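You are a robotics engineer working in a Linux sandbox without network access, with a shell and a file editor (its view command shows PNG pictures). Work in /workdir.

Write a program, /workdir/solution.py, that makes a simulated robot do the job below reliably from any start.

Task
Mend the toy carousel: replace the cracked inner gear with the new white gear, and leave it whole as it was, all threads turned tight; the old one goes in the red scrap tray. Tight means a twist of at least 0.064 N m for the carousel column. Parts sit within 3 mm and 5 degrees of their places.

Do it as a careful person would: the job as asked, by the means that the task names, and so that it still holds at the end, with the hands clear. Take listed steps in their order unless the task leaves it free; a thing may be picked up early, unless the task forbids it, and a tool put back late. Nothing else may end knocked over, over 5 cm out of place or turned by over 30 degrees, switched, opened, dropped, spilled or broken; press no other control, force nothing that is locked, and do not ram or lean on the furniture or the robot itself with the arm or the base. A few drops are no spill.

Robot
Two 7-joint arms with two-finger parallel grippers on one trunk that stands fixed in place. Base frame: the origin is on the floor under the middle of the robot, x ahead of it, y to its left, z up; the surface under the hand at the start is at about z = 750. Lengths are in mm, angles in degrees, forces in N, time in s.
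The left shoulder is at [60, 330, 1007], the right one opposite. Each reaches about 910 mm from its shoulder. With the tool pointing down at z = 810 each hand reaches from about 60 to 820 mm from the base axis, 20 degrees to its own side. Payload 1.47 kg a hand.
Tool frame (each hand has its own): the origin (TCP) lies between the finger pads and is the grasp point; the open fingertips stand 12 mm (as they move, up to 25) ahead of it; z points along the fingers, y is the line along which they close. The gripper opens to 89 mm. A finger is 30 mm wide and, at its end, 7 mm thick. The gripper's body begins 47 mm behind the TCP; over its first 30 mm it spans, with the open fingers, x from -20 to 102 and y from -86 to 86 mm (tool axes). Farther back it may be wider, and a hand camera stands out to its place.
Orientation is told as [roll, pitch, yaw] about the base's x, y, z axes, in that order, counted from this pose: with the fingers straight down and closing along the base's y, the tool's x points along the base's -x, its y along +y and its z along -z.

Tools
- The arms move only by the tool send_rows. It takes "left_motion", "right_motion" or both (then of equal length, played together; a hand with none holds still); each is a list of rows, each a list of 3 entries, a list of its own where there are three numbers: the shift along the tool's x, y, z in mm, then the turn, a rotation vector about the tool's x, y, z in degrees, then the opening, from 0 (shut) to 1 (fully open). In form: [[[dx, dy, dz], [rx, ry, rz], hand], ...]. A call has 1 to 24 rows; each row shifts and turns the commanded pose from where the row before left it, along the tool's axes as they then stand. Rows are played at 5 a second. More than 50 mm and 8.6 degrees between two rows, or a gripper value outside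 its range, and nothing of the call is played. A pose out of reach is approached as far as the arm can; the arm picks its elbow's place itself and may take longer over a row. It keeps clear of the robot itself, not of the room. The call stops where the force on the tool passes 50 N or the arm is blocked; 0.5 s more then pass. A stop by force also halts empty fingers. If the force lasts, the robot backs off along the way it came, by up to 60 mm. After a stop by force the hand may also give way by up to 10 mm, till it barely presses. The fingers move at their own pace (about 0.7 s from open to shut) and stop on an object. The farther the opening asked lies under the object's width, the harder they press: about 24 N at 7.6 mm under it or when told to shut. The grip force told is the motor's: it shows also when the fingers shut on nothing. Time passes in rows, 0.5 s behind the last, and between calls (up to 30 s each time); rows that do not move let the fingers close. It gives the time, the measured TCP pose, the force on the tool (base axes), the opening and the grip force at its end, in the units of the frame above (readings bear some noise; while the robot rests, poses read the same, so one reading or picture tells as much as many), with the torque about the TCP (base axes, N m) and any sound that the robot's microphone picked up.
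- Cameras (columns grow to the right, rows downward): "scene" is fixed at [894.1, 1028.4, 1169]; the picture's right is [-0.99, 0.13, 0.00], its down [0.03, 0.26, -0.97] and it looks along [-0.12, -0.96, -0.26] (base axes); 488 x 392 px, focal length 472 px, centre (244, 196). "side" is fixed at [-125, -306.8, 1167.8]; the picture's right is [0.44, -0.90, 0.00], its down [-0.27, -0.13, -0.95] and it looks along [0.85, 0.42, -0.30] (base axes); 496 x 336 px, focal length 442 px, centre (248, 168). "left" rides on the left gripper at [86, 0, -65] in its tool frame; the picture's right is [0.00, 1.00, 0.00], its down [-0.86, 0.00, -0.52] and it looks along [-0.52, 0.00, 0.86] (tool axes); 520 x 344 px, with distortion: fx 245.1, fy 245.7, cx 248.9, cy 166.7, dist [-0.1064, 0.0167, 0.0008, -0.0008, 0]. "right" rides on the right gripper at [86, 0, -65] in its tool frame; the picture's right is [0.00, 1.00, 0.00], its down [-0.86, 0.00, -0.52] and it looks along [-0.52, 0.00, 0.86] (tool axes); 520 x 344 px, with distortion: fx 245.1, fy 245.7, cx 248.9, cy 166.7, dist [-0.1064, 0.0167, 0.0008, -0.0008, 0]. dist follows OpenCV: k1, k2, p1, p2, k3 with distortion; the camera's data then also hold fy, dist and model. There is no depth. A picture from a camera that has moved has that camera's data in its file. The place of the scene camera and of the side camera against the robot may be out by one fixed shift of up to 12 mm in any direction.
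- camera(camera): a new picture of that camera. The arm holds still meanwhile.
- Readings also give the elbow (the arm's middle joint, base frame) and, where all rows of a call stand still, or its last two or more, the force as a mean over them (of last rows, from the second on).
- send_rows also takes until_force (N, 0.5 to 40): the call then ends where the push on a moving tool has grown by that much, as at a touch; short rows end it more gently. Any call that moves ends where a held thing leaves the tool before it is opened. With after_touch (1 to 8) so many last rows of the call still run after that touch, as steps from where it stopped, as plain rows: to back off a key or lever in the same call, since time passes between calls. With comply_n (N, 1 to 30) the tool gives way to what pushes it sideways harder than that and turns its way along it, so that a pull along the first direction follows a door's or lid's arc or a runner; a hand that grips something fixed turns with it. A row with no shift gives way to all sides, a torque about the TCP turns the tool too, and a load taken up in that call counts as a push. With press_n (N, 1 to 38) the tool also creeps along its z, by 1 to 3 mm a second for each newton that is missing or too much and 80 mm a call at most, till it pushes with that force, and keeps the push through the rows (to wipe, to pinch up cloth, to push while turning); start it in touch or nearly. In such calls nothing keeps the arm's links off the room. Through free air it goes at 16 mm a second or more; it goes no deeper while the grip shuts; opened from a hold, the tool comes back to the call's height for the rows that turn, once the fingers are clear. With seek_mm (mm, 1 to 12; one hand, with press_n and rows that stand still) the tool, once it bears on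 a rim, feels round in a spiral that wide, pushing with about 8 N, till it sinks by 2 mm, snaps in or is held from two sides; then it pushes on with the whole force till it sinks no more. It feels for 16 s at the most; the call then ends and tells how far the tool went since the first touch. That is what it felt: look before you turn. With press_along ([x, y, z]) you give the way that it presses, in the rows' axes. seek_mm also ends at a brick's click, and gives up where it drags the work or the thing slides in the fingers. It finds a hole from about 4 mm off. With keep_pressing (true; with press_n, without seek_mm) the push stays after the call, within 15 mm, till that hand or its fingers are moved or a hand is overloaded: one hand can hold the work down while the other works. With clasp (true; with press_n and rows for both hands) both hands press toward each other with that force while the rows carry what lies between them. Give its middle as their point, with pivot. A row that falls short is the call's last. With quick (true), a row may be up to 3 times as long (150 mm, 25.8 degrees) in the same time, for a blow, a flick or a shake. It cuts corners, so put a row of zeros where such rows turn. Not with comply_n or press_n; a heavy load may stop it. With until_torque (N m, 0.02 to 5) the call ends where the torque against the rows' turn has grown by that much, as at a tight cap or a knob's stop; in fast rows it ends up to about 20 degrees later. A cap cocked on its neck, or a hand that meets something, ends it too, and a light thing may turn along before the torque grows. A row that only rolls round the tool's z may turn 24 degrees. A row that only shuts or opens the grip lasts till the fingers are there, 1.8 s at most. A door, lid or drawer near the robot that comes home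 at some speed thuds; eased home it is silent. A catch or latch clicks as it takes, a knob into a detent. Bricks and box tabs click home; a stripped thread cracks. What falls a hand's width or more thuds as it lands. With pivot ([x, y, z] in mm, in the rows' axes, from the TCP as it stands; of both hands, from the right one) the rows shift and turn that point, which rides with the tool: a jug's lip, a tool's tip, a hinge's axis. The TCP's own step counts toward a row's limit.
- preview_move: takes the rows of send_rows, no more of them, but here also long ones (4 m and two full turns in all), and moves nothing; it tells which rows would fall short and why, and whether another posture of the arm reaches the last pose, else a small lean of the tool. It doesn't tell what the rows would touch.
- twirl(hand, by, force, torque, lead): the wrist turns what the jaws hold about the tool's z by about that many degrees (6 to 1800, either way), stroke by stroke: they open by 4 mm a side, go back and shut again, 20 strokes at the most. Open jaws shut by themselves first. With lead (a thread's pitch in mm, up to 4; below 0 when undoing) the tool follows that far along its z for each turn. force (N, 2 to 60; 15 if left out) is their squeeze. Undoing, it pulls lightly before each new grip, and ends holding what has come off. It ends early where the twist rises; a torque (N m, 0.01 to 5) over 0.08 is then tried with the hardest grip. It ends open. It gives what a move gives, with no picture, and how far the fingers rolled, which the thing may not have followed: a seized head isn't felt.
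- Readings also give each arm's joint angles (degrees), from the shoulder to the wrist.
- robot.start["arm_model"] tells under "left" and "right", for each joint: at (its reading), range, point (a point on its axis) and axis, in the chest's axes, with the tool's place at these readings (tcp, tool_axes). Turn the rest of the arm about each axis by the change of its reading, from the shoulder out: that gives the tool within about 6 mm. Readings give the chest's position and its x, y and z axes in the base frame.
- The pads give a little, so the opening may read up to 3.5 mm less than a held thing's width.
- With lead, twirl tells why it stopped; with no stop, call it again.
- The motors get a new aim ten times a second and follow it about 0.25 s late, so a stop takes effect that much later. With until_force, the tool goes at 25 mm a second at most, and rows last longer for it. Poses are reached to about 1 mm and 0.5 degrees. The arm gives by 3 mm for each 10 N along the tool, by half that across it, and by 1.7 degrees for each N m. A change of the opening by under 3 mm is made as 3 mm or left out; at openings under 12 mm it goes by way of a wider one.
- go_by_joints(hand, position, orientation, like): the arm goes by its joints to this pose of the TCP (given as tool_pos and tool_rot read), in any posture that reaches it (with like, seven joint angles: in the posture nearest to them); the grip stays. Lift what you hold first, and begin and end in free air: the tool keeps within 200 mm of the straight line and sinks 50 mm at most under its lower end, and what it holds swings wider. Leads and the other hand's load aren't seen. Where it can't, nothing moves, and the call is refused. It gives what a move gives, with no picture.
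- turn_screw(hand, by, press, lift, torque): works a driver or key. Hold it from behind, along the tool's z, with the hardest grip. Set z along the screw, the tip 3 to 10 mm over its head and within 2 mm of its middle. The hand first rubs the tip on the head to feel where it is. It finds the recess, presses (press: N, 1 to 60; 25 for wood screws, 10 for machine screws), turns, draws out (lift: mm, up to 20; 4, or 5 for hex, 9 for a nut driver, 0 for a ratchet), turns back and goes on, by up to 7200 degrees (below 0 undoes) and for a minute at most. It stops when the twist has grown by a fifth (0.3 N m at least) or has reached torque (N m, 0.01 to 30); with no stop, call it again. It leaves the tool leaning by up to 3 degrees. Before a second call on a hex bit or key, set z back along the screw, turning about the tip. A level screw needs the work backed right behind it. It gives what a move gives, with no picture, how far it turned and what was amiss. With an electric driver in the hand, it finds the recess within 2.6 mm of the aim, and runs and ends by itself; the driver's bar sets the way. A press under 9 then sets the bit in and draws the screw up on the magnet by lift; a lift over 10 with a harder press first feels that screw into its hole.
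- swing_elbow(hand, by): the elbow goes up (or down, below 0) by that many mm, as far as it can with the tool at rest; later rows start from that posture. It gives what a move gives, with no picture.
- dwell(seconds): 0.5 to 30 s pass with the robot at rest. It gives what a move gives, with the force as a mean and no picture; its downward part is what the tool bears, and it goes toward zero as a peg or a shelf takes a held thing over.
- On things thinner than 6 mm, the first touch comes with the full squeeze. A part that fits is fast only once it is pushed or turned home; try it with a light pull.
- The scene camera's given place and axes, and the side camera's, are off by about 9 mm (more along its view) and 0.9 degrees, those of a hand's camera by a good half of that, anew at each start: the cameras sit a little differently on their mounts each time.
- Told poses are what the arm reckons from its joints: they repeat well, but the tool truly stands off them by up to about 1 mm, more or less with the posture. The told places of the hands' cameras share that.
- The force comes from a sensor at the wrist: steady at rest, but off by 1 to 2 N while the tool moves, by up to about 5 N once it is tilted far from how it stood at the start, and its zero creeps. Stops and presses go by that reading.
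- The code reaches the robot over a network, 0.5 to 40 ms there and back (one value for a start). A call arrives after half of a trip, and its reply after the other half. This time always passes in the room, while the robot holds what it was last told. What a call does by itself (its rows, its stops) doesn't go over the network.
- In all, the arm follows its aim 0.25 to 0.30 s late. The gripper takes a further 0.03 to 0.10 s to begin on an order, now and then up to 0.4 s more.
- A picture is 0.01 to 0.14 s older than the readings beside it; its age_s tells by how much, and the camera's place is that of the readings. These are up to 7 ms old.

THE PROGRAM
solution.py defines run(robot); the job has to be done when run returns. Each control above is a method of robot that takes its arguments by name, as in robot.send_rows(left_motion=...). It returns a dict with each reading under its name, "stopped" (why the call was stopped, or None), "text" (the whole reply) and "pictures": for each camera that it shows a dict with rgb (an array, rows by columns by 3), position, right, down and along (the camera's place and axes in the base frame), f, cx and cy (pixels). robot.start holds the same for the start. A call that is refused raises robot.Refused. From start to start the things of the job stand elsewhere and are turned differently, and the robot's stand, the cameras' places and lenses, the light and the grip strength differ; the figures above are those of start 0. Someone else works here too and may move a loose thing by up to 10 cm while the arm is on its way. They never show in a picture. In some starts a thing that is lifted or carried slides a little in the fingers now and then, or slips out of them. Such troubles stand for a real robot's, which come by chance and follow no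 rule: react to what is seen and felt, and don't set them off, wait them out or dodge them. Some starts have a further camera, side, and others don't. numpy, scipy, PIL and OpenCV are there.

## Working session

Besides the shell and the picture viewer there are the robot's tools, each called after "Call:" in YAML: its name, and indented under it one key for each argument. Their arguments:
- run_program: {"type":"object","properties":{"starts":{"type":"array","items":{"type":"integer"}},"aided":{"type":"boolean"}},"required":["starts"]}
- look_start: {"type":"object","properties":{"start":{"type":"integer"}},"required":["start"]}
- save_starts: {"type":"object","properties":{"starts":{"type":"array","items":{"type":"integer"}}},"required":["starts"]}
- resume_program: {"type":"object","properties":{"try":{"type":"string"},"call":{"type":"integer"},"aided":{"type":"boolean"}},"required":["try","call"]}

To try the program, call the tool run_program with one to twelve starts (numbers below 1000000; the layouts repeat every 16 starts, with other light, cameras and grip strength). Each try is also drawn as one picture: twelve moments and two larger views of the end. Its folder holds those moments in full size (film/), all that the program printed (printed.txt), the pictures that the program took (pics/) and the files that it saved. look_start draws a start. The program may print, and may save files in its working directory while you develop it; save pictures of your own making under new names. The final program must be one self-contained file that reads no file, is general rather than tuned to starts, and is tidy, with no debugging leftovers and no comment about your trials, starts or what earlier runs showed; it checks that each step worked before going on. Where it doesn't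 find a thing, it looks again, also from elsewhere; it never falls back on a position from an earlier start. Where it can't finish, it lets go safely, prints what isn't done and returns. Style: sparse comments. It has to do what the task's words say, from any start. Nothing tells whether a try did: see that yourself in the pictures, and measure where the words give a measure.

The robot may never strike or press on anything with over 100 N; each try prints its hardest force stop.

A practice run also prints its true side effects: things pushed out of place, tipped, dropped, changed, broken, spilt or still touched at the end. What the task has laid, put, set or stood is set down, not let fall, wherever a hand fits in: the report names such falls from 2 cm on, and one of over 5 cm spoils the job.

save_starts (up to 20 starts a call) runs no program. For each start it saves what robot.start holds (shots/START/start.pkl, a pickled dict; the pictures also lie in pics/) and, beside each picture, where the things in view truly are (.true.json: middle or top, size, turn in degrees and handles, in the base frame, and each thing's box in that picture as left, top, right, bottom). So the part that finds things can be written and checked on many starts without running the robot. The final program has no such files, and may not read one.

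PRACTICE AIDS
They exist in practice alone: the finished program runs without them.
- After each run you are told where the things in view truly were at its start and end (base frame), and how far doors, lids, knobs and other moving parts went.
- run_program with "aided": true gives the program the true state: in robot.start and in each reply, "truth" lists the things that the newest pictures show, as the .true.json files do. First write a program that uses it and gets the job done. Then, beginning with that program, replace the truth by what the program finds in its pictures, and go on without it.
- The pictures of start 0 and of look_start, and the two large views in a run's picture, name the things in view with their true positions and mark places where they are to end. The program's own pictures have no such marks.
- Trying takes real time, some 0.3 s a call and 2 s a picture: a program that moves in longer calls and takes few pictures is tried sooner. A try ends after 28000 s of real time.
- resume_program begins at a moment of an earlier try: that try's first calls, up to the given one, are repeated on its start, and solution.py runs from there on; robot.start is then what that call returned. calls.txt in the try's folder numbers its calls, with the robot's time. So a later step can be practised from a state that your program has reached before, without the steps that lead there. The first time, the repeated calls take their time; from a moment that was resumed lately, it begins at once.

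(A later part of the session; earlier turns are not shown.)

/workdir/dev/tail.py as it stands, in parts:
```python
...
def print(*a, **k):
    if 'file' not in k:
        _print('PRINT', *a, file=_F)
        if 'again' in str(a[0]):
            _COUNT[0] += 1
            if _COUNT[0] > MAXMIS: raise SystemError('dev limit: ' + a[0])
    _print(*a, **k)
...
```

```bash
cd /workdir; sed -n 330,830p src/f_job.py
```

```text
            turns = [wrap(self.pose[BASE][3] + k - outward) for k in (0, 180)]
        else:
            turns = TURNS
        feet = [pose[:3] + (0, 0, part.entry - part.seat + 12 if built_in else 30)]
        if part is CANOPY:
            feet.append(at(self.plan[part], self.table + 30) if built_in
                        else at(self.pose[BASE], self.table + part.entry + 10))
        least = self.gear_tilt if part is NEW_GEAR else 0
        most = 60 if not built_in else 25 if part is CANOPY else 10 if part in GEARS else 0
        options = []
        for tilt in range(least, most + 1, 5):
            for turn in turns:
                tcp = grip_point(part, pose, outward + turn, tilt)
                spare = min(arm.spare(foot + tcp - pose[:3], arm.outward(foot) + turn, tilt) for foot in feet)
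                if abs(turn) <= Arm.TWIST and spare > 0:
                    tight = max(0, 14 - self.clearance(tcp, outward + turn, tilt, part))
                    cost = 100 * (tilt > least) + tilt + abs(turn) / 10 + 12 * tight
                    options.append((cost - 3 * (abs(outward + turn - arm.yaw) < 6), tcp, outward + turn, tilt))
        if not options:
            raise Stuck(f"the {part.name} is out of reach")
        return min(options, key=lambda option: option[0])[1:]

    def hover(self, part):
        """Bring the open hand over the part, wherever it now is, and measure it."""
        self.mistaken = []
        for _ in range(5):
            tcp, yaw, tilt = self.stance(part)
            self.arm.asked = part.width + 20
            self.travel(tcp + (0, 0, 50), yaw, tilt)
            if not self.see(self.look(), part, 24):
                self.search(part)
                continue
            again, yaw_again, tilt_again = self.stance(part)
            if norm(again - tcp) < 10 and abs(yaw_again - yaw) < 6 and tilt_again == tilt:
                return again, yaw_again, tilt
        raise Mishap(f"the {part.name} could not be approached")

    # ------------------------------------------------------------ gripping and setting down

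    def holds(self, part):
        return abs(self.arm.opening - part.width) < 3.5 and self.arm.read("finger_force") > 4

    def pull(self):
        """How hard the load draws the hand down."""
        return self.idle_force - self.arm.read("force")[2]

    def load_pose(self):
        arm, load = self.arm, self.load
        turns = Rotation.from_matrix(arm.axes @ load.axes).as_euler("zxy", degrees=True)
        return np.r_[arm.tcp + arm.axes @ load.foot, turns]

    def check_load(self):
        if self.load and not self.holds(self.load.part):
            part, pose = self.load.part, self.load_pose()
            self.load, self.lost = None, part
            self.pose[part] = upright(pose, self.pose[part][2], pose[3])
            raise Mishap(f"the {part.name} slipped out of the fingers")

    def grasp(self, part):
        arm = self.arm
        tcp, yaw, tilt = self.hover(part)
        self.go(arm.nearest(at(tcp, arm.aim[2]), yaw, tilt), yaw, tilt)
        if arm.move(tcp, step=5, until_force=4) and arm.tcp[2] > tcp[2] + 2:
            raise Mishap(f"the fingers met something on their way to the {part.name}")
        before = self.pose[part].copy()
        if not self.see(self.look(), part, 8) or norm(self.pose[part][:2] - before[:2]) > 6:
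            raise Mishap(f"the {part.name} is no longer between the fingers")
        self.close_on(part, yaw, tilt)

    def close_on(self, part, yaw, tilt):
        arm, pose = self.arm, self.pose[part]
        self.settle(np.zeros(3), grip_point(part, pose, yaw, tilt), tilt)
        self.idle_force = arm.read("force")[2]
        arm.grip(part.width - 12)
        if not self.holds(part):
            raise Mishap(f"the fingers did not close on the {part.name}")
        foot = (pose[:3] - arm.tcp) @ arm.axes * (1, 0, 1)
        self.load = Load(part, foot, arm.axes.T @ pose_axes(pose), tilt)

    def measure_slide(self, view):
        """Note how far the load has slid down in the fingers."""
        load, pose = self.load, self.load_pose()
        if lean(pose) < 3:
            pose[2] -= SLIDE
            high, score = height_over(view, load.part.shape, pose, SLIDE + 2)
            if score > 0.5 and abs(SLIDE - high) > 1.5:
                load.foot = load.foot - (SLIDE - high) * self.arm.axes[2]
                load.drop += SLIDE - high

    def carry(self, foot, yaw):
        self.travel(foot - tool_axes(0, self.load.tilt, yaw) @ self.load.foot, yaw, self.load.tilt)

    def release(self):
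        part, pose = self.load.part, self.load_pose()
        self.load = None
        self.pose[part] = upright(pose, pose[2], pose[3])
        self.arm.grip(part.width + 18)

    def withdraw(self, by=50):
        arm = self.arm
        self.go(arm.aim + (0, 0, min(by, 25)))
        self.go(arm.nearest(arm.aim + (0, 0, by - 25), arm.yaw, arm.tilt))

    def free_cells(self, part):
        """Places within reach, their distance from clutter or the edge, from known things, and their cost."""
        cells, room, own = (a[::2, ::2].reshape((-1,) + a.shape[2:])
                            for a in (self.map.cells, self.map.room, self.map.own_top))
        radius = self.main.radius(cells)
        usable = (room > 24) & (radius > 280) & (radius < UPRIGHT_REACH + 70)
        cells, room, own = cells[usable], room[usable], own[usable]
        taken = list(self.blocked)
        for other, pose in self.pose.items():
            if other in (TRAY, DISH):
                taken += [(placed(np.array([ring.x, ring.y, 0]), pose)[:2], ring.outer) for ring in other.shape]
            elif other is not part and (other is BASE or other not in self.built):
                taken.append((pose[:2], ELBOW_ROOM.get(other, other.radius)))
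        gaps = np.min([norm(cells - xy) - size for xy, size in taken], axis=0)
        return cells, room, gaps, 0.03 * norm(cells - self.pose[BASE][:2]) + 12 * ~own

    def choose_spot(self, part):
        """A free place for this part that leaves room for those still to come."""
        waiting = [part] + [p for p in self.built if p in OUTER_PARTS and p is not part and OLD_GEAR in self.built]
        if part is not NEW_GEAR and self.main.radius(self.pose[NEW_GEAR]) > 700:
            waiting.append(NEW_GEAR)
        cells, room, gaps, cost = self.free_cells(part)
        size = {p: ELBOW_ROOM.get(p, p.radius) for p in waiting}
        beyond = np.maximum(self.main.radius(cells) - UPRIGHT_REACH, 0)
        costs = {p: cost + beyond * (0.15 if p is CANOPY else 1000) for p in waiting}
        if NEW_GEAR in costs:
            costs[NEW_GEAR] += np.maximum(self.fetcher.radius(cells) - 760, 0)
        if self.load and part is CANOPY:
            costs[part] += 1000 * np.maximum(beyond - 4 * self.load.tilt, 0)

        def rate(p, spots):
            left = np.min([gaps] + [norm(cells - xy) - size[q] for q, xy in spots.items() if q is not p], axis=0)
            margin = np.minimum(left - size[p], room - max(0.8 * p.radius, 30))
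            return np.minimum(margin, 40) + 4 * np.minimum(margin, 14) - costs[p], margin

        random, plans = np.random.default_rng(0), []
        for attempt in range(60):
            spots = {p: xy for p, xy in self.plan.items() if p in waiting and not attempt}
            for p in sorted(waiting, key=lambda p: -p.radius + random.normal(0, 15)):
                pull = cells @ random.normal(0, 0.15, 2) + random.normal(0, 0.15) * norm(cells - self.pose[BASE][:2])
                spots.setdefault(p, cells[(rate(p, spots)[0] + pull).argmax()])
            for p in waiting * 3:
                spots[p] = cells[rate(p, spots)[0].argmax()]
            plans.append((sum(rate(p, spots)[0][norm(cells - spots[p]).argmin()] for p in waiting), spots))
        self.plan = max(plans, key=lambda plan: plan[0])[1]
        value, margin = rate(part, self.plan)
        if part is NEW_GEAR and self.load:
            for k in np.argsort(-value)[:250]:
                value[k] += 100 - 5 * self.best_yaw(at(cells[k], self.table))[1]
        best = value.argmax()
        if margin[best] < -4:
            raise Stuck(f"there is no room to set the {part.name} down")
        return cells[best]

    def best_yaw(self, foot):
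        """The yaw at which the loaded hand has most room at this place, and how far short of ideal it is."""
        options = []
        for turn in TURNS:
            yaw = self.arm.outward(foot) + turn
            tcp = foot - tool_axes(0, self.load.tilt, yaw) @ self.load.foot
            options.append((yaw, abs(turn) / 10 + max(0, 18 - self.clearance(tcp, yaw, self.load.tilt, self.load.part))
                            + 10 * max(0, -self.arm.spare(tcp + (0, 0, 30), yaw, self.load.tilt))))
            if options[-1][1] <= abs(turn) / 10:
                break
        return min(options, key=lambda option: option[1])

    def set_down(self):
        """Stand the load on a free place of the table."""
        part = self.load.part
        for _ in range(3):
            foot = at(self.choose_spot(part), self.table)
            self.carry(foot + (0, 0, SLIDE + 4), self.best_yaw(foot)[0])
            self.look()
            if self.touch_down(self.table) and abs(self.load_pose()[2] - self.table) < 8:
                self.release()
                self.pose[part][2] = self.table
                self.withdraw()
                if not self.see(self.look(), part, 24):
                    raise Mishap(f"the {part.name} does not stand where it was set down")
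                return
            self.blocked.append((foot[:2], 0.6 * part.radius))
            self.withdraw()
        raise Stuck(f"the {part.name} could not be set down")

    def touch_down(self, level):
        """Lower the load until it rests; tells whether it does."""
        for _ in range(4):
            start = self.arm.tcp[2]
            touched = self.lower(start - (self.load_pose()[2] - level) - 7 - max(self.load.drop, 0))
            if not touched or self.load_pose()[2] < level + 2 or self.arm.tcp[2] > start - 1:
                break
        return touched

    # ------------------------------------------------------------ taking apart

    def lift_off(self, part):
        self.grasp(part)
        if part in self.built:
            self.old_yaw.setdefault(part, self.pose[part][3])
            if part is COLUMN:
                self.unscrew()
            self.go(self.arm.aim + (0, 0, self.table + part.entry + 12 - self.load_pose()[2]), step=12)
            if self.pull() > 5:
                raise Mishap(f"the carousel comes up with the {part.name}")
            self.built.remove(part)
            if part is OLD_GEAR:
                self.gear_tilt = self.load.tilt
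            if part is OLD_GEAR and self.see(self.look(), BASE, 8):
                self.pin = (self.pose[part][:3] - self.pose[BASE][:3]) @ pose_axes(self.pose[BASE])
        else:
            self.go(self.arm.aim + (0, 0, 25), step=12)

    def remove(self, part):
        if part in self.built:
            self.lift_off(part)
            self.set_down()
        else:
            self.hover(part)

    def scrap(self, part):
        if part in self.built:
            self.visit(BASE)
        self.lift_off(part)
        arm = self.arm
        self.visit_tray()
        foot = at(self.pose[TRAY], self.table + 4)
        yaw = arm.outward(foot)
        tilt = next((t for t in range(0, 50, 5) if arm.spare(foot + (0, 0, part.grip + 50), yaw, t) > 0), 50)
        self.travel(foot + (0, 0, 30) - tool_axes(0, tilt, yaw) @ self.load.foot, yaw, tilt)
        rim = part.radius * np.sin(np.radians(lean(self.load_pose())))
        if not self.touch_down(foot[2] + rim) or self.load_pose()[2] > foot[2] + rim + 9:
            raise Mishap("the cracked gear could not be set in the tray")
        self.release()
        self.pose[part][2] = foot[2]
        self.withdraw(90)
        view = self.look()
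        if not (self.see_tray(view) and self.see(view, part, 24) and norm(self.pose[part][:2] - self.pose[TRAY][:2]) < 45):
            raise Mishap("the cracked gear is not in the tray")

    def visit_tray(self):
        """Measure the scrap tray from its near side, where the load does not hide it."""
        for _ in range(4):
            known = self.pose[TRAY][:2].copy()
            yaw = self.arm.outward(known)
            self.travel(at(known + 65 * heading(yaw), self.table + 125), yaw, 10)
            if not self.see_tray(self.look()):
                self.find_tray(TRAY, "red", list(self.sweep(known)))
            elif norm(self.pose[TRAY][:2] - known) < 25:
                return
        raise Stuck("the scrap tray was not found")

    def see_tray(self, view):
        found = TableMap([view], self.pose[TRAY][:2], 220).trays("red")
        if found:
            self.pose[TRAY] = upright(found[0][0], self.table, found[0][1])
        return bool(found)

    # ------------------------------------------------------------ the thread

    def regrip(self, turn, home):
        """Let go of the column, turn the hand to this twist and grip it again; undo any creep of the base."""
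        arm = self.arm
        self.release()
        arm.roll(arm.outward(arm.aim) + turn - arm.yaw + 0.01)
        if not self.see(self.look(), COLUMN, 8):
            raise Mishap("the column is no longer between the fingers")
        self.close_on(COLUMN, arm.yaw, 0)
        if norm(self.pose[COLUMN][:2] - home) > 5:
            self.go(at(home, arm.aim[2]), step=2)

    def column_holds(self):
        """Whether the column holds back when it is raised a little."""
        arm, height = self.arm, self.arm.tcp[2]
        for _ in range(8):
            arm.send([((0, 0, -1.5), (0, 0, 0))])
            pull = self.pull()
            if pull > 3.2 or arm.tcp[2] > height + 3:
                break
        arm.sync()
        self.go(at(arm.aim, height - 1))
        return pull > 3.2

    def unscrew(self):
        arm, home = self.arm, self.pose[COLUMN][:2].copy()
        for _ in range(16):
            self.regrip(-Arm.TWIST, home)
            if self.undone > THREAD_TURN + 300 and not self.column_holds():
                arm.roll(Arm.TWIST)
                return
            arm.roll(2 * Arm.TWIST)
            self.undone += 2 * Arm.TWIST
            self.check_load()
        raise Stuck("the column does not come off its thread")

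    def tighten(self):
        """Screw the column down from the start of its thread, with the hand at its full twist."""
        arm, home = self.arm, self.arm.tcp[:2]
        self.undone = THREAD_TURN
        for stroke in range(16):
            if stroke:
                self.regrip(Arm.TWIST, home)
            end = arm.outward(arm.aim) - Arm.TWIST
            while arm.yaw > end + 8:
                start = arm.yaw
                stopped = arm.roll(end - start, 22 if self.undone > 250 else 6, until_torque=0.05, press_n=3)
                tight = stopped and self.snug(end - 20)
                self.undone -= start - arm.yaw
                self.check_load()
                if tight:
                    self.undone = 0.0
                    return
                if not stopped or arm.yaw > start - 1:
                    break
            if not stroke and not self.column_holds():
                self.built.remove(COLUMN)
                raise Mishap("the column has not caught its thread")
        raise Stuck("the column does not come tight")

    def snug(self, end):
        """Turn on by single degrees while the thread resists; tells whether it came tight."""
        arm, twists = self.arm, []
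        while arm.yaw > end:
            arm.roll(-1.0)
            twists.append(arm.twist())
            if len(twists) > 2 and min(twists[-2:]) > 1.8 * TIGHT or twists[-1] > 3 * TIGHT:
                return True
            if len(twists) > 30 and np.median(twists[-12:]) > 1.3 * TIGHT:
                return True
            if len(twists) > 2 and max(twists[-3:]) < 0.7 * TIGHT:
                break
        return False

    # ------------------------------------------------------------ putting together

    def fetch(self, part):
        """Take a loose part with the fingers straight down, first bringing it nearer if need be."""
        for _ in range(3):
            self.use(self.fetcher if part is NEW_GEAR and self.main.radius(self.pose[part]) > 800 else self.main)
            self.lift_off(part)
            if self.arm is self.main and (part is CANOPY or self.load.tilt == (self.gear_tilt if part is NEW_GEAR else 0)):
                return
            self.set_down()
        raise Mishap(f"the {part.name} could not be brought within reach")

    def seat_of(self, part):
        return placed(self.pin, self.pose[BASE])[:2] if part in GEARS else self.pose[self.guide()][:2]

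    def fitting_yaw(self, part):
        """The hand's yaw for building the load in: turned as it was before, or clear of the spindle."""
        outward = self.arm.outward(self.pose[BASE])
        if part in GEARS:
            return outward + wrap(self.pose[BASE][3] - outward, 180)
        if part is COLUMN:
            return outward + Arm.TWIST
        yaw = self.arm.yaw + self.old_yaw[part] - self.load_pose()[3]
        return outward + np.clip(wrap(yaw - outward, {CANOPY: 60, PLATFORM: 90}.get(part, 360)), -Arm.TWIST, Arm.TWIST)

    def line_up(self, part):
        """Bring the load right over its seat, after a look to see that the carousel has not moved."""
        guide = BASE if part in GEARS else self.guide()
        wide = part.radius > 50
        for aside in (40, 20, 60) if wide else (0,) if part in GEARS else (0, 0, 0):
            known, yaw = self.pose[guide].copy(), self.fitting_yaw(part)
            self.carry(at(self.seat_of(part) + aside * heading(yaw), self.table + part.entry + SLIDE), yaw)
            view = self.look()
            if (still_there(view, self.shape_of(guide), known) if wide
                    else self.see(view, guide, 24) and norm(self.pose[guide][:2] - known[:2]) < 4):
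                break
        else:
            self.set_down()
            self.visit(guide)
            raise Mishap("the carousel was not where it had been")
        foot = at(self.seat_of(part), self.table + part.entry + 8)
        self.go(foot - tool_axes(0, self.load.tilt, yaw) @ self.load.foot)
        self.settle(self.load.foot, foot, self.load.tilt)

    def visit(self, part):
        """Find a part and measure it from close above."""
        self.mistaken = []
        for _ in range(5):
            known = self.pose[part].copy()
            self.travel(at(known, known[2] + max(part.grip, 80) + 50), self.arm.outward(known), 0)
            if not self.see(self.look(), part, 24):
                self.search(part)
            elif norm(self.pose[part][:2] - known[:2]) < 10:
                return
        raise Stuck(f"the {part.name} was not found")

    def slide_on(self, part):
        """Lower the load to its seat, feeling for the hole and for the mesh where it catches."""
        arm = self.arm
        level = self.table + (THREAD_START if part is COLUMN else part.seat)
        rolls = [-14, 7] if part in (NEW_GEAR, WHEEL) else []
        self.idle_force = arm.read("force")[2]
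        for attempt in range(5):
            self.touch_down(level)
            if 2.5 < self.load_pose()[2] - level < 16:
                self.look()
            high = self.load_pose()[2] - level
            doubt = max(self.load.drop, 0) if part is COLUMN and not attempt else 0
            if high + doubt < 2.5:
                return
            if high < min(16, part.entry - part.seat - 7) and part not in (COLUMN, CANOPY):
                if not rolls:
                    return
                arm.roll(rolls.pop(), 2, press_n=3)
            else:
                threaded_on = part is not COLUMN and high < part.entry - part.seat - 7
                arm.rest(2, press_n=6, seek_mm=2 if threaded_on else 4, press_along=list(map(float, -arm.axes[2])))
            arm.sync()
            self.check_load()
        raise Mishap(f"the {part.name} did not go onto its seat")

    def fit(self, part):
        self.fetch(part)
        self.line_up(part)
        self.slide_on(part)
        self.built.append(part)
        if part is COLUMN:
            self.tighten()
        self.release()
        self.pose[part][2] = self.table + part.seat
        self.withdraw()
        view = self.look()
        high, score = height_over(view, part.shape, self.pose[part], 12)
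        if high > 3.5 and score > 0.3 or not self.see(view, part, 8):
            self.lost = part
            raise Mishap(f"the {part.name} does not sit in its place")

    # ------------------------------------------------------------ the whole job

    def insist(self, step, part):
        problem = None
        for _ in range(6):
            try:
                if problem:
                    print(f"{problem}; trying again")
                    self.back_off()
                if self.lost:
                    self.recover(self.lost)
                    self.lost = None
                return step(part)
            except Mishap as mishap:
                problem = mishap
        raise Stuck(problem)

    def back_off(self):
        """Get the hand empty and clear."""
        self.arm.sync()
        if self.load and self.load.part in self.built:
            self.touch_down(self.table + self.load.part.seat)
            self.release()
        if self.load:
            self.withdraw()
            self.set_down()
        else:
            self.arm.grip(max(self.arm.asked, self.arm.opening + 18))
            self.withdraw()

    def mend(self):
        self.survey()
        while self.steps:
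            _, step, part = self.steps[0]
            self.insist(step, part)
            self.steps.pop(0)
        self.stow(self.arm)

    def give_up(self, failures):
        with suppress(*failures):
            self.back_off()
        with suppress(*failures):
            if self.load:
                self.lower(self.table)
                self.release()
                self.withdraw()
            self.stow(self.arm)


def grip_point(part, pose, yaw, tilt):
    """The TCP that has the pads on the part's axis, their lowest corner as low as when upright."""
    angle = np.radians(tilt)
    pads = pose[:3] + (0, 0, part.grip - 24 + 12 * np.cos(angle) + 15 * np.sin(angle))
    return pads - 12 * tool_axes(0, tilt, yaw)[:, 2]


def run(robot):
    job, failures = Job(robot), (Stuck, Mishap, robot.Refused)
    try:
        job.mend()
    except failures as problem:
        job.give_up(failures)
        print(f"Stopped: {problem}.")
        print("Not done:", "; ".join(f"{verb} the {part.name}" for verb, _, part in job.steps) or "draw the hand back")
```

```bash
cd /workdir; cat dev/tail.py dev/mkdev.py dev/sumr.py dev/build.sh; cat dev/vt.py
```

```text
# ================= development only =================
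import time as _time, pickle as _pickle, traceback as _tb, base64 as _b64, zlib as _zlib, io as _io
_F = open('log.txt', 'w', buffering=1)
_T = open('truth.txt', 'w', buffering=1)
def L(*a): print(*a, file=_F)
def f1(v, n=1): return '[' + ' '.join(f'{x:.{n}f}' for x in np.ravel(v)) + ']'
_NAMES = {'carousel base': BASE, 'white gear': NEW_GEAR, 'carousel cover': COVER, 'horse platform': PLATFORM, 'striped canopy': CANOPY,
          'carousel column': COLUMN, 'scrap tray': TRAY, 'red scrap tray': TRAY, 'blue spares dish': DISH}
_ALL = {p.name: p for p in (BASE, OLD_GEAR, NEW_GEAR, WHEEL, COVER, PLATFORM, COLUMN, CANOPY, TRAY, DISH)}
def _part(name):
    if name in _NAMES: return _NAMES[name]
    if 'cracked' in name: return OLD_GEAR
    if 'wheel' in name and 'rear' not in name and 'front' not in name: return WHEEL
class Spy:
    def __init__(s, robot, n0=0):
        s.r = robot; s.start = robot.start; s.Refused = robot.Refused; s.n = n0; s.truth = {}; s.job = None; s.fresh = set(); s.names = set()
    def __getattr__(s, name):
        def call(**k):
            r = getattr(s.r, name)(**k); s.n += 1
            h = 'left' if 'left_motion' in k else 'right' if 'right_motion' in k else k.get('hand', k.get('camera', 'left'))
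            if h not in ('left', 'right'): h = 'left'
            rows = k.get(h + '_motion')
            o = ' '.join(f'{a}={b}' for a, b in k.items() if 'motion' not in a and a not in ('press_along', 'camera'))
            g = lambda a: r.get(h + '_' + a, np.nan)
            snd = [l for l in r['text'].split('\n') if any(w in l.lower() for w in ('sound', 'heard', 'micro', 'short', 'thud', 'click', 'crack ', 'cracks'))]
            if name == 'camera':
                L(f'#{s.n} pic {h}')
                s.fresh = set()
                for t in r.get('truth', []):
                    p = _part(t['name'])
                    if p and 'centre' in t: s.truth[p] = t; s.fresh.add(p)
                    elif t['name'] not in s.names: s.names.add(t['name']); L('  other', t['name'])
                j = s.job
                _T.write(repr((s.n, {p.name: s.truth[p] for p in s.fresh}, r.get(h + '_grip_width'), j.load.part.name if j and j.load else None)) + '\n')
                if j and j.load and j.load.part in s.fresh:
                    t = s.truth[j.load.part]; p = j.load_pose(); A = j.arm.axes
                    mid = placed(np.array([0, 0, (63 if j.load.part is PLATFORM else j.load.part.height) / 2]), p)
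                    L(f'   INHAND {j.load.part.name} true-model(tool) {f1((np.array(t["centre"]) - mid) @ A)} tilt {t.get("tilt")} model lean {lean(p):.1f}')
            else:
                L(f'#{s.n} t{r["time_s"]:.0f} {name if name != "send_rows" else ""}{h[0]}{len(rows) if rows else ""} {o} p{f1(g("tool_pos"))} r{f1(g("tool_rot"))} F{f1(g("force"))} T{f1(g("ft_torque"), 3)} w{g("grip_width")} f{g("finger_force")}',
                  ('STOP ' + r['stopped'].split('): ')[-1][:90].replace('the force on the tool changed by as much', 'TOUCH')) if r['stopped'] else '', ' | '.join(snd)[:200])
                if name == 'twirl': L(r['text'][:500])
            return r
        return call
def _wrap(name):
    f = getattr(Job, name)
    def g(self, *a, **k):
        L(f'> {name}', *[x.name for x in a if isinstance(x, (Part, Arm))])
        return f(self, *a, **k)
    setattr(Job, name, g)
for _n in ('find_carousel calibrate hover grasp set_down scrap regrip unscrew tighten fetch line_up slide_on search back_off stow '
           'recover give_up visit snug column_holds visit_tray stand_up').split():
    if hasattr(Job, _n): _wrap(_n)
_see = Job.see
def _see2(self, view, part, radius, *a, **k):
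    before = self.pose[part].copy(); ok = _see(self, view, part, radius, *a, **k); p = self.pose[part]; t = SPY.truth.get(part) if part in SPY.fresh else None
    L(f'   see {part.name} {ok} {f1(p[:4])} moved {norm(p[:2] - before[:2]):.1f}', f'ERR {f1(p[:2] - t["centre"][:2])} true {t["centre"]} yaw {t.get("yaw")} tilt {t.get("tilt")}' if t else '')
    return ok
Job.see = _see2
_ho = height_over
def height_over(*a):
    r = _ho(*a); L(f'   drop {SLIDE - r[0]:.1f} match {r[1]:.2f}' if a[3] == SLIDE + 2 else f'   height_over {r[0]:.1f} score {r[1]:.2f}'); return r
GripPrint.drop = _drop2
_still = still_there
def still_there(*a):
    r = _still(*a); L('   still_there', r); return r
_matches = matches
def matches(view, shape, guess, radius, *a, **k):
    r = _matches(view, shape, guess, radius, *a, **k)
    if radius > 130: L('     matches', *[f'{f1(p[:3], 0)} {s:.2f}' for p, s in r])
    return r
_spot = spot
def spot(view, shape, guess, radius, *a, **k):
    t = _time.process_time(); r = _spot(view, shape, guess, radius, *a, **k); L(f'     spot {shape[0].paint} r{radius} {f1(r[0])} score {r[1]:.2f} {_time.process_time() - t:.1f}s'); return r
class _P(_pickle.Pickler):
    def persistent_id(s, o):
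        if isinstance(o, Part): return 'P' + o.name
        if isinstance(o, Spy): return 'S'
        if isinstance(o, View): return 'V'
    def reducer_override(s, o):
        if isinstance(o, type) and o.__name__ in ('Job', 'Arm', 'Load', 'TableMap'): return str, ('CLS' + o.__name__,)
        return NotImplemented
def _state(job):
    def conv(o):
        if isinstance(o, Part): return ('PART', o.name)
        if isinstance(o, Arm): return ('ARM', o.name)
        if isinstance(o, (Load, TableMap)): return ('OBJ', type(o).__name__, conv({k: v for k, v in vars(o).items() if k != 'views'}))
        if isinstance(o, dict): return {conv(k): conv(v) for k, v in o.items()}
        if isinstance(o, list): return [conv(v) for v in o]
        if isinstance(o, set): return {conv(v) for v in o}
        return o
    return (conv({k: v for k, v in vars(job).items() if k not in ('start_views', 'arms', 'robot', 'steps')}),
            [{k: v for k, v in vars(a).items() if k not in ('robot', 'readings')} for a in job.arms])
def _restore(job, state):
    def conv(o):
        if isinstance(o, tuple) and o and isinstance(o[0], str):
            if o[0] == 'PART': return _ALL[o[1]]
            if o[0] == 'ARM': return job.arms[o[1] == 'right']
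            if o[0] == 'OBJ':
                x = object.__new__(globals()[o[1]]); vars(x).update(conv(o[2])); return x
        if isinstance(o, dict): return {conv(k): conv(v) for k, v in o.items()}
        if isinstance(o, list): return [conv(v) for v in o]
        if isinstance(o, set): return {conv(v) for v in o}
        return o
    vars(job).update(conv(state[0]))
    for a, d in zip(job.arms, state[1]): vars(a).update(d)
def snap(job, tag):
    L(f'=== {tag} at call {SPY.n}')
    open(f'state_{SPY.n}.bin', 'wb').write(_zlib.compress(_pickle.dumps((SPY.n, tag, _state(job)))))
_insist = Job.insist
_SKIP = [None]
def _insist2(self, step, part):
    tag = f'{step.__name__ if step.__name__ != "g" else "scrap"} {part.name}'
    if _SKIP[0] and _SKIP[0] != tag: return
    _SKIP[0] = None
    snap(self, tag)
    return _insist(self, step, part)
Job.insist = _insist2
_print = print
_COUNT = [0]
MAXMIS = 4
def print(*a, **k):
    if 'file' not in k:
        _print('PRINT', *a, file=_F)
        if 'again' in str(a[0]):
            _COUNT[0] += 1
            if _COUNT[0] > MAXMIS: raise SystemError('dev limit: ' + a[0])
    _print(*a, **k)
_init = Job.__init__
def _init2(self, robot):
    _init(self, robot); SPY.job = self
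    if RESUME:
        SPY.n, _SKIP[0], state = _pickle.loads(_zlib.decompress(_b64.b64decode(RESUME)))
        _restore(self, state); self.survey = lambda: None
Job.__init__ = _init2
_run = run
def run(robot):
    global SPY
    SPY = Spy(robot)
    if RESUME and 'arm_model' not in robot.start: robot.start['arm_model'] = {n: {'point': [[60, y, 0]]} for n, y in (('left', 330), ('right', -330))}
    if RESUME: robot.start.setdefault('pictures', {})
    try:
        (EXPERIMENT if 'EXPERIMENT' in globals() else _run)(SPY)
    except Exception:
        L(_tb.format_exc()); _print(_tb.format_exc()[-120:])
# usage: mkdev.py [state file|-] [extra file]
import sys,glob,base64
core=''.join(open(f).read() for f in sorted(glob.glob('/workdir/src/*.py')))
open('/workdir/dev/core.py','w').write(core)
st=sys.argv[1] if len(sys.argv)>1 else '-'
r=repr(base64.b64encode(open(st,'rb').read()).decode()) if st!='-' else 'None'
ex=''.join(open(f).read() for f in sys.argv[2:])
open('/workdir/solution.py','w').write(core+open('/workdir/dev/tail.py').read()+f'RESUME = {r}\n'+ex)
compile(open('/workdir/solution.py').read(),'s','exec')
import sys,re,glob,numpy as np
for d in sys.argv[1:]:
    L=open(d+'/log.txt').read().split('\n'); T={}
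    try: T={t[0]:t[1] for t in map(eval,open(d+'/truth.txt'))}
    except Exception: pass
    out=[]; last=None; base=None; cur=''; tw=[]; slide=None
    for l in L:
        m=re.match(r'#(\d+) pic',l)
        if m and 'base' in T.get(int(m[1]),{}):
            b=T[int(m[1])]['base']; base=np.array(b['centre'][:2]+[b['yaw']])
            if last is None: last=base
        if l.startswith('===') or l is L[-1] or l.startswith('> tighten'):
            if base is not None and np.abs((base-last+180)%360-180).max()>2.5: out.append(f'B{(base-last).astype(int).tolist()}'.replace(' ',''))
            last=base
            if l.startswith('==='): w=l.split(); out.append('|'+w[1][:3]+':'+w[2][:4]+'@'+w[-1])
        m=re.match(r'   drop (\S+) match (\S+)',l)
        if m and abs(float(m[1]))>1.5 and float(m[2])>.5 and (m[1],)!=slide: out.append(f'd{m[1]}/{m[2]}'); slide=(m[1],)
        if 'seek_mm' in l: out.append('seek'+re.search(r'p\[\S+ \S+ (\d+)',l)[1])
        elif 'press_n=6' in l: out.append('press')
        elif 'press_n=3' in l and 'until_torque' not in l: out.append('roll')
        if l.startswith('PRINT'): out.append('"'+l[6:].replace('; trying again','')+'"')
        if l.startswith('> search'): out.append('search')
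        if 'still_there False' in l: out.append('nostill')
        if l.startswith('> regrip'):
            if out and out[-1].startswith('rg'): out[-1]=f'rg{int(out[-1][2:])+1}'
            else: out.append('rg1')
        if l.startswith('> '): cur=l
        if cur.startswith('> snug') and re.match(r'#\d+ t',l) and float(re.search(r' f(\S+)',l)[1])>5: tw.append(re.search(r'T\[\S+ \S+ (\S+)\]',l)[1][:-1].replace('0.','.'))
        elif tw: out.append('snug('+' '.join(tw[-6:])+f' n{len(tw)})'); tw=[]
        if any(w in l.lower() for w in('thud','click','cracks','sound')): out.append('SND:'+l[-50:])
    print(d.split('/')[-1],*out,'\n')
cd /workdir; cat src/*.py > dev/core.py
import sys; sys.path.insert(0,'/workdir/dev')
from core import *
import geo, glob, time
from PIL import Image
np.set_printoptions(precision=2,suppress=True,linewidth=170)
CAMR=np.array([[0,1,0],[-.857,0,-.515],[-.515,0,.857]]).T
def tool_of(p):
    A=np.array([p[k] for k in('right','down','along')]).T@np.linalg.inv(CAMR)
    return p['position']-A@[86,0,-65],A
def draw(v,items,sc=2,box=None):
    im=(255*(v.rgb/255)**.75).astype(np.uint8); im[v.clear<.5]=im[v.clear<.5]//2+[60,0,60]
    im=cv2.resize(im,None,fx=sc,fy=sc,interpolation=cv2.INTER_CUBIC)
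    for shape,pose in items:
        o=outline_in(v,shape,pose)
        for u in v.project(placed(o.points,pose)): cv2.circle(im,tuple(np.round(((u+.5)*sc-.5)*16).astype(int)),14,(255,0,255),-1,cv2.LINE_AA,4)
    if box: im=im[box[1]*sc:box[3]*sc,box[0]*sc:box[2]*sc]
    return im
def mont(ims,cols,f='/workdir/dev/v.png'):
    h=max(i.shape[0] for i in ims); w=max(i.shape[1] for i in ims)
    M=np.zeros((h*((len(ims)+cols-1)//cols),w*cols,3),np.uint8)
    for k,i in enumerate(ims): M[k//cols*h:k//cols*h+i.shape[0],k%cols*w:k%cols*w+i.shape[1]]=i
    Image.fromarray(M).save(f)
import pickle,zlib
def state(run,n=None):
    f=sorted(glob.glob(f'/workdir/runs/{run}/state_*.bin'),key=lambda f:int(f.split('_')[-1][:-4]))
    f=f[-1] if n is None else f'/workdir/runs/{run}/state_{n}.bin'
    return pickle.loads(zlib.decompress(open(f,'rb').read()))[2]
def view(run,n,opening=None):
    f=picfile(run,n); p=geo.load(f); a=state(run)[1]['right' in f.split('/')[-1]]
    v=View(p,a['mount'],a['gains'])
    if opening is not None: v.hide_fingers(*tool_of(p),opening)
    return v

import re
def picfile(run,n):
    ns=[int(m) for m in re.findall(r'^#(\d+) pic',open(f'/workdir/runs/{run}/log.txt').read(),re.M)]
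    fs=sorted((f for f in glob.glob(f'/workdir/runs/{run}/pics/*.png') if '/000_' not in f),key=lambda f:int(f.split('/')[-1].split('_')[0]))
    return fs[len(fs)-len(ns)+ns.index(n)]
def paints(v,names,sc=1):
    return [cv2.resize(np.dstack([(255*v.paint(n)).astype(np.uint8)]*3),None,fx=sc,fy=sc) for n in names]
ALL={p.name:p for p in (BASE,OLD_GEAR,NEW_GEAR,WHEEL,COVER,PLATFORM,COLUMN,CANOPY,TRAY,DISH)}
def truths(run):
    W={}; w=88.7
    for l in open(f'/workdir/runs/{run}/log.txt'):
        m=re.match(r'#(\d+) .* w([\d.]+) f',l)
        if m: w=float(m[2])
        m=re.match(r'#(\d+) pic',l)
        if m: W[int(m[1])]=w
    return [(t[0],t[1],W[t[0]],t[3]) for t in map(eval,open(f'/workdir/runs/{run}/truth.txt'))]
def tpose(t): return upright(t['centre'],t['foot_top_z'][0],t['yaw'])

def readings(run):
    R={}; last={}
    for l in open(f'/workdir/runs/{run}/log.txt'):
        m=re.match(r'#(\d+) t\d+ \D*?([lr])\d* .*p\[(.*?)\] r\[(.*?)\].* w([\d.]+) f',l)
        if m: last[m[2]]=(np.array(m[3].split(),float),tool_axes(*np.array(m[4].split(),float)),float(m[5]))
        m=re.match(r'#(\d+) pic (\w)',l)
        if m: R[int(m[1])]=(m[2],)+last[m[2]]
    return R
class Run:
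    def __init__(s,run):
        s.run=run; s.R=readings(run); s.st=state(run)
        fs=sorted((f for f in glob.glob(f'/workdir/runs/{run}/pics/*.png') if '/000_' not in f),key=lambda f:int(f.split('/')[-1].split('_')[0]))
        s.f=dict(zip(s.R,fs[len(fs)-len(s.R):])); s.T={t[0]:(t[1],t[3]) for t in map(eval,open(f'/workdir/runs/{run}/truth.txt'))}
    def view(s,n):
        h,tcp,A,w=s.R[n]; a=s.st[1][h=='r']; p=geo.load(s.f[n]); p['position']=tcp+A@Arm.CAMERA
        v=View(p,a['mount'],a['gains']); v.hide_fingers(tcp,A,w); return v
```

```bash
cd /workdir; sed -i '/^GripPrint.drop/d' dev/tail.py; grep -n "GripPrint" -r src dev/tail.py; python dev/mkdev.py - && python -c "
import importlib.util,os
os.chdir('/tmp')
s=importlib.util.spec_from_file_location('s','/workdir/solution.py'); m=importlib.util.module_from_spec(s); s.loader.exec_module(m); print('ok')"
```

```text
ok
```

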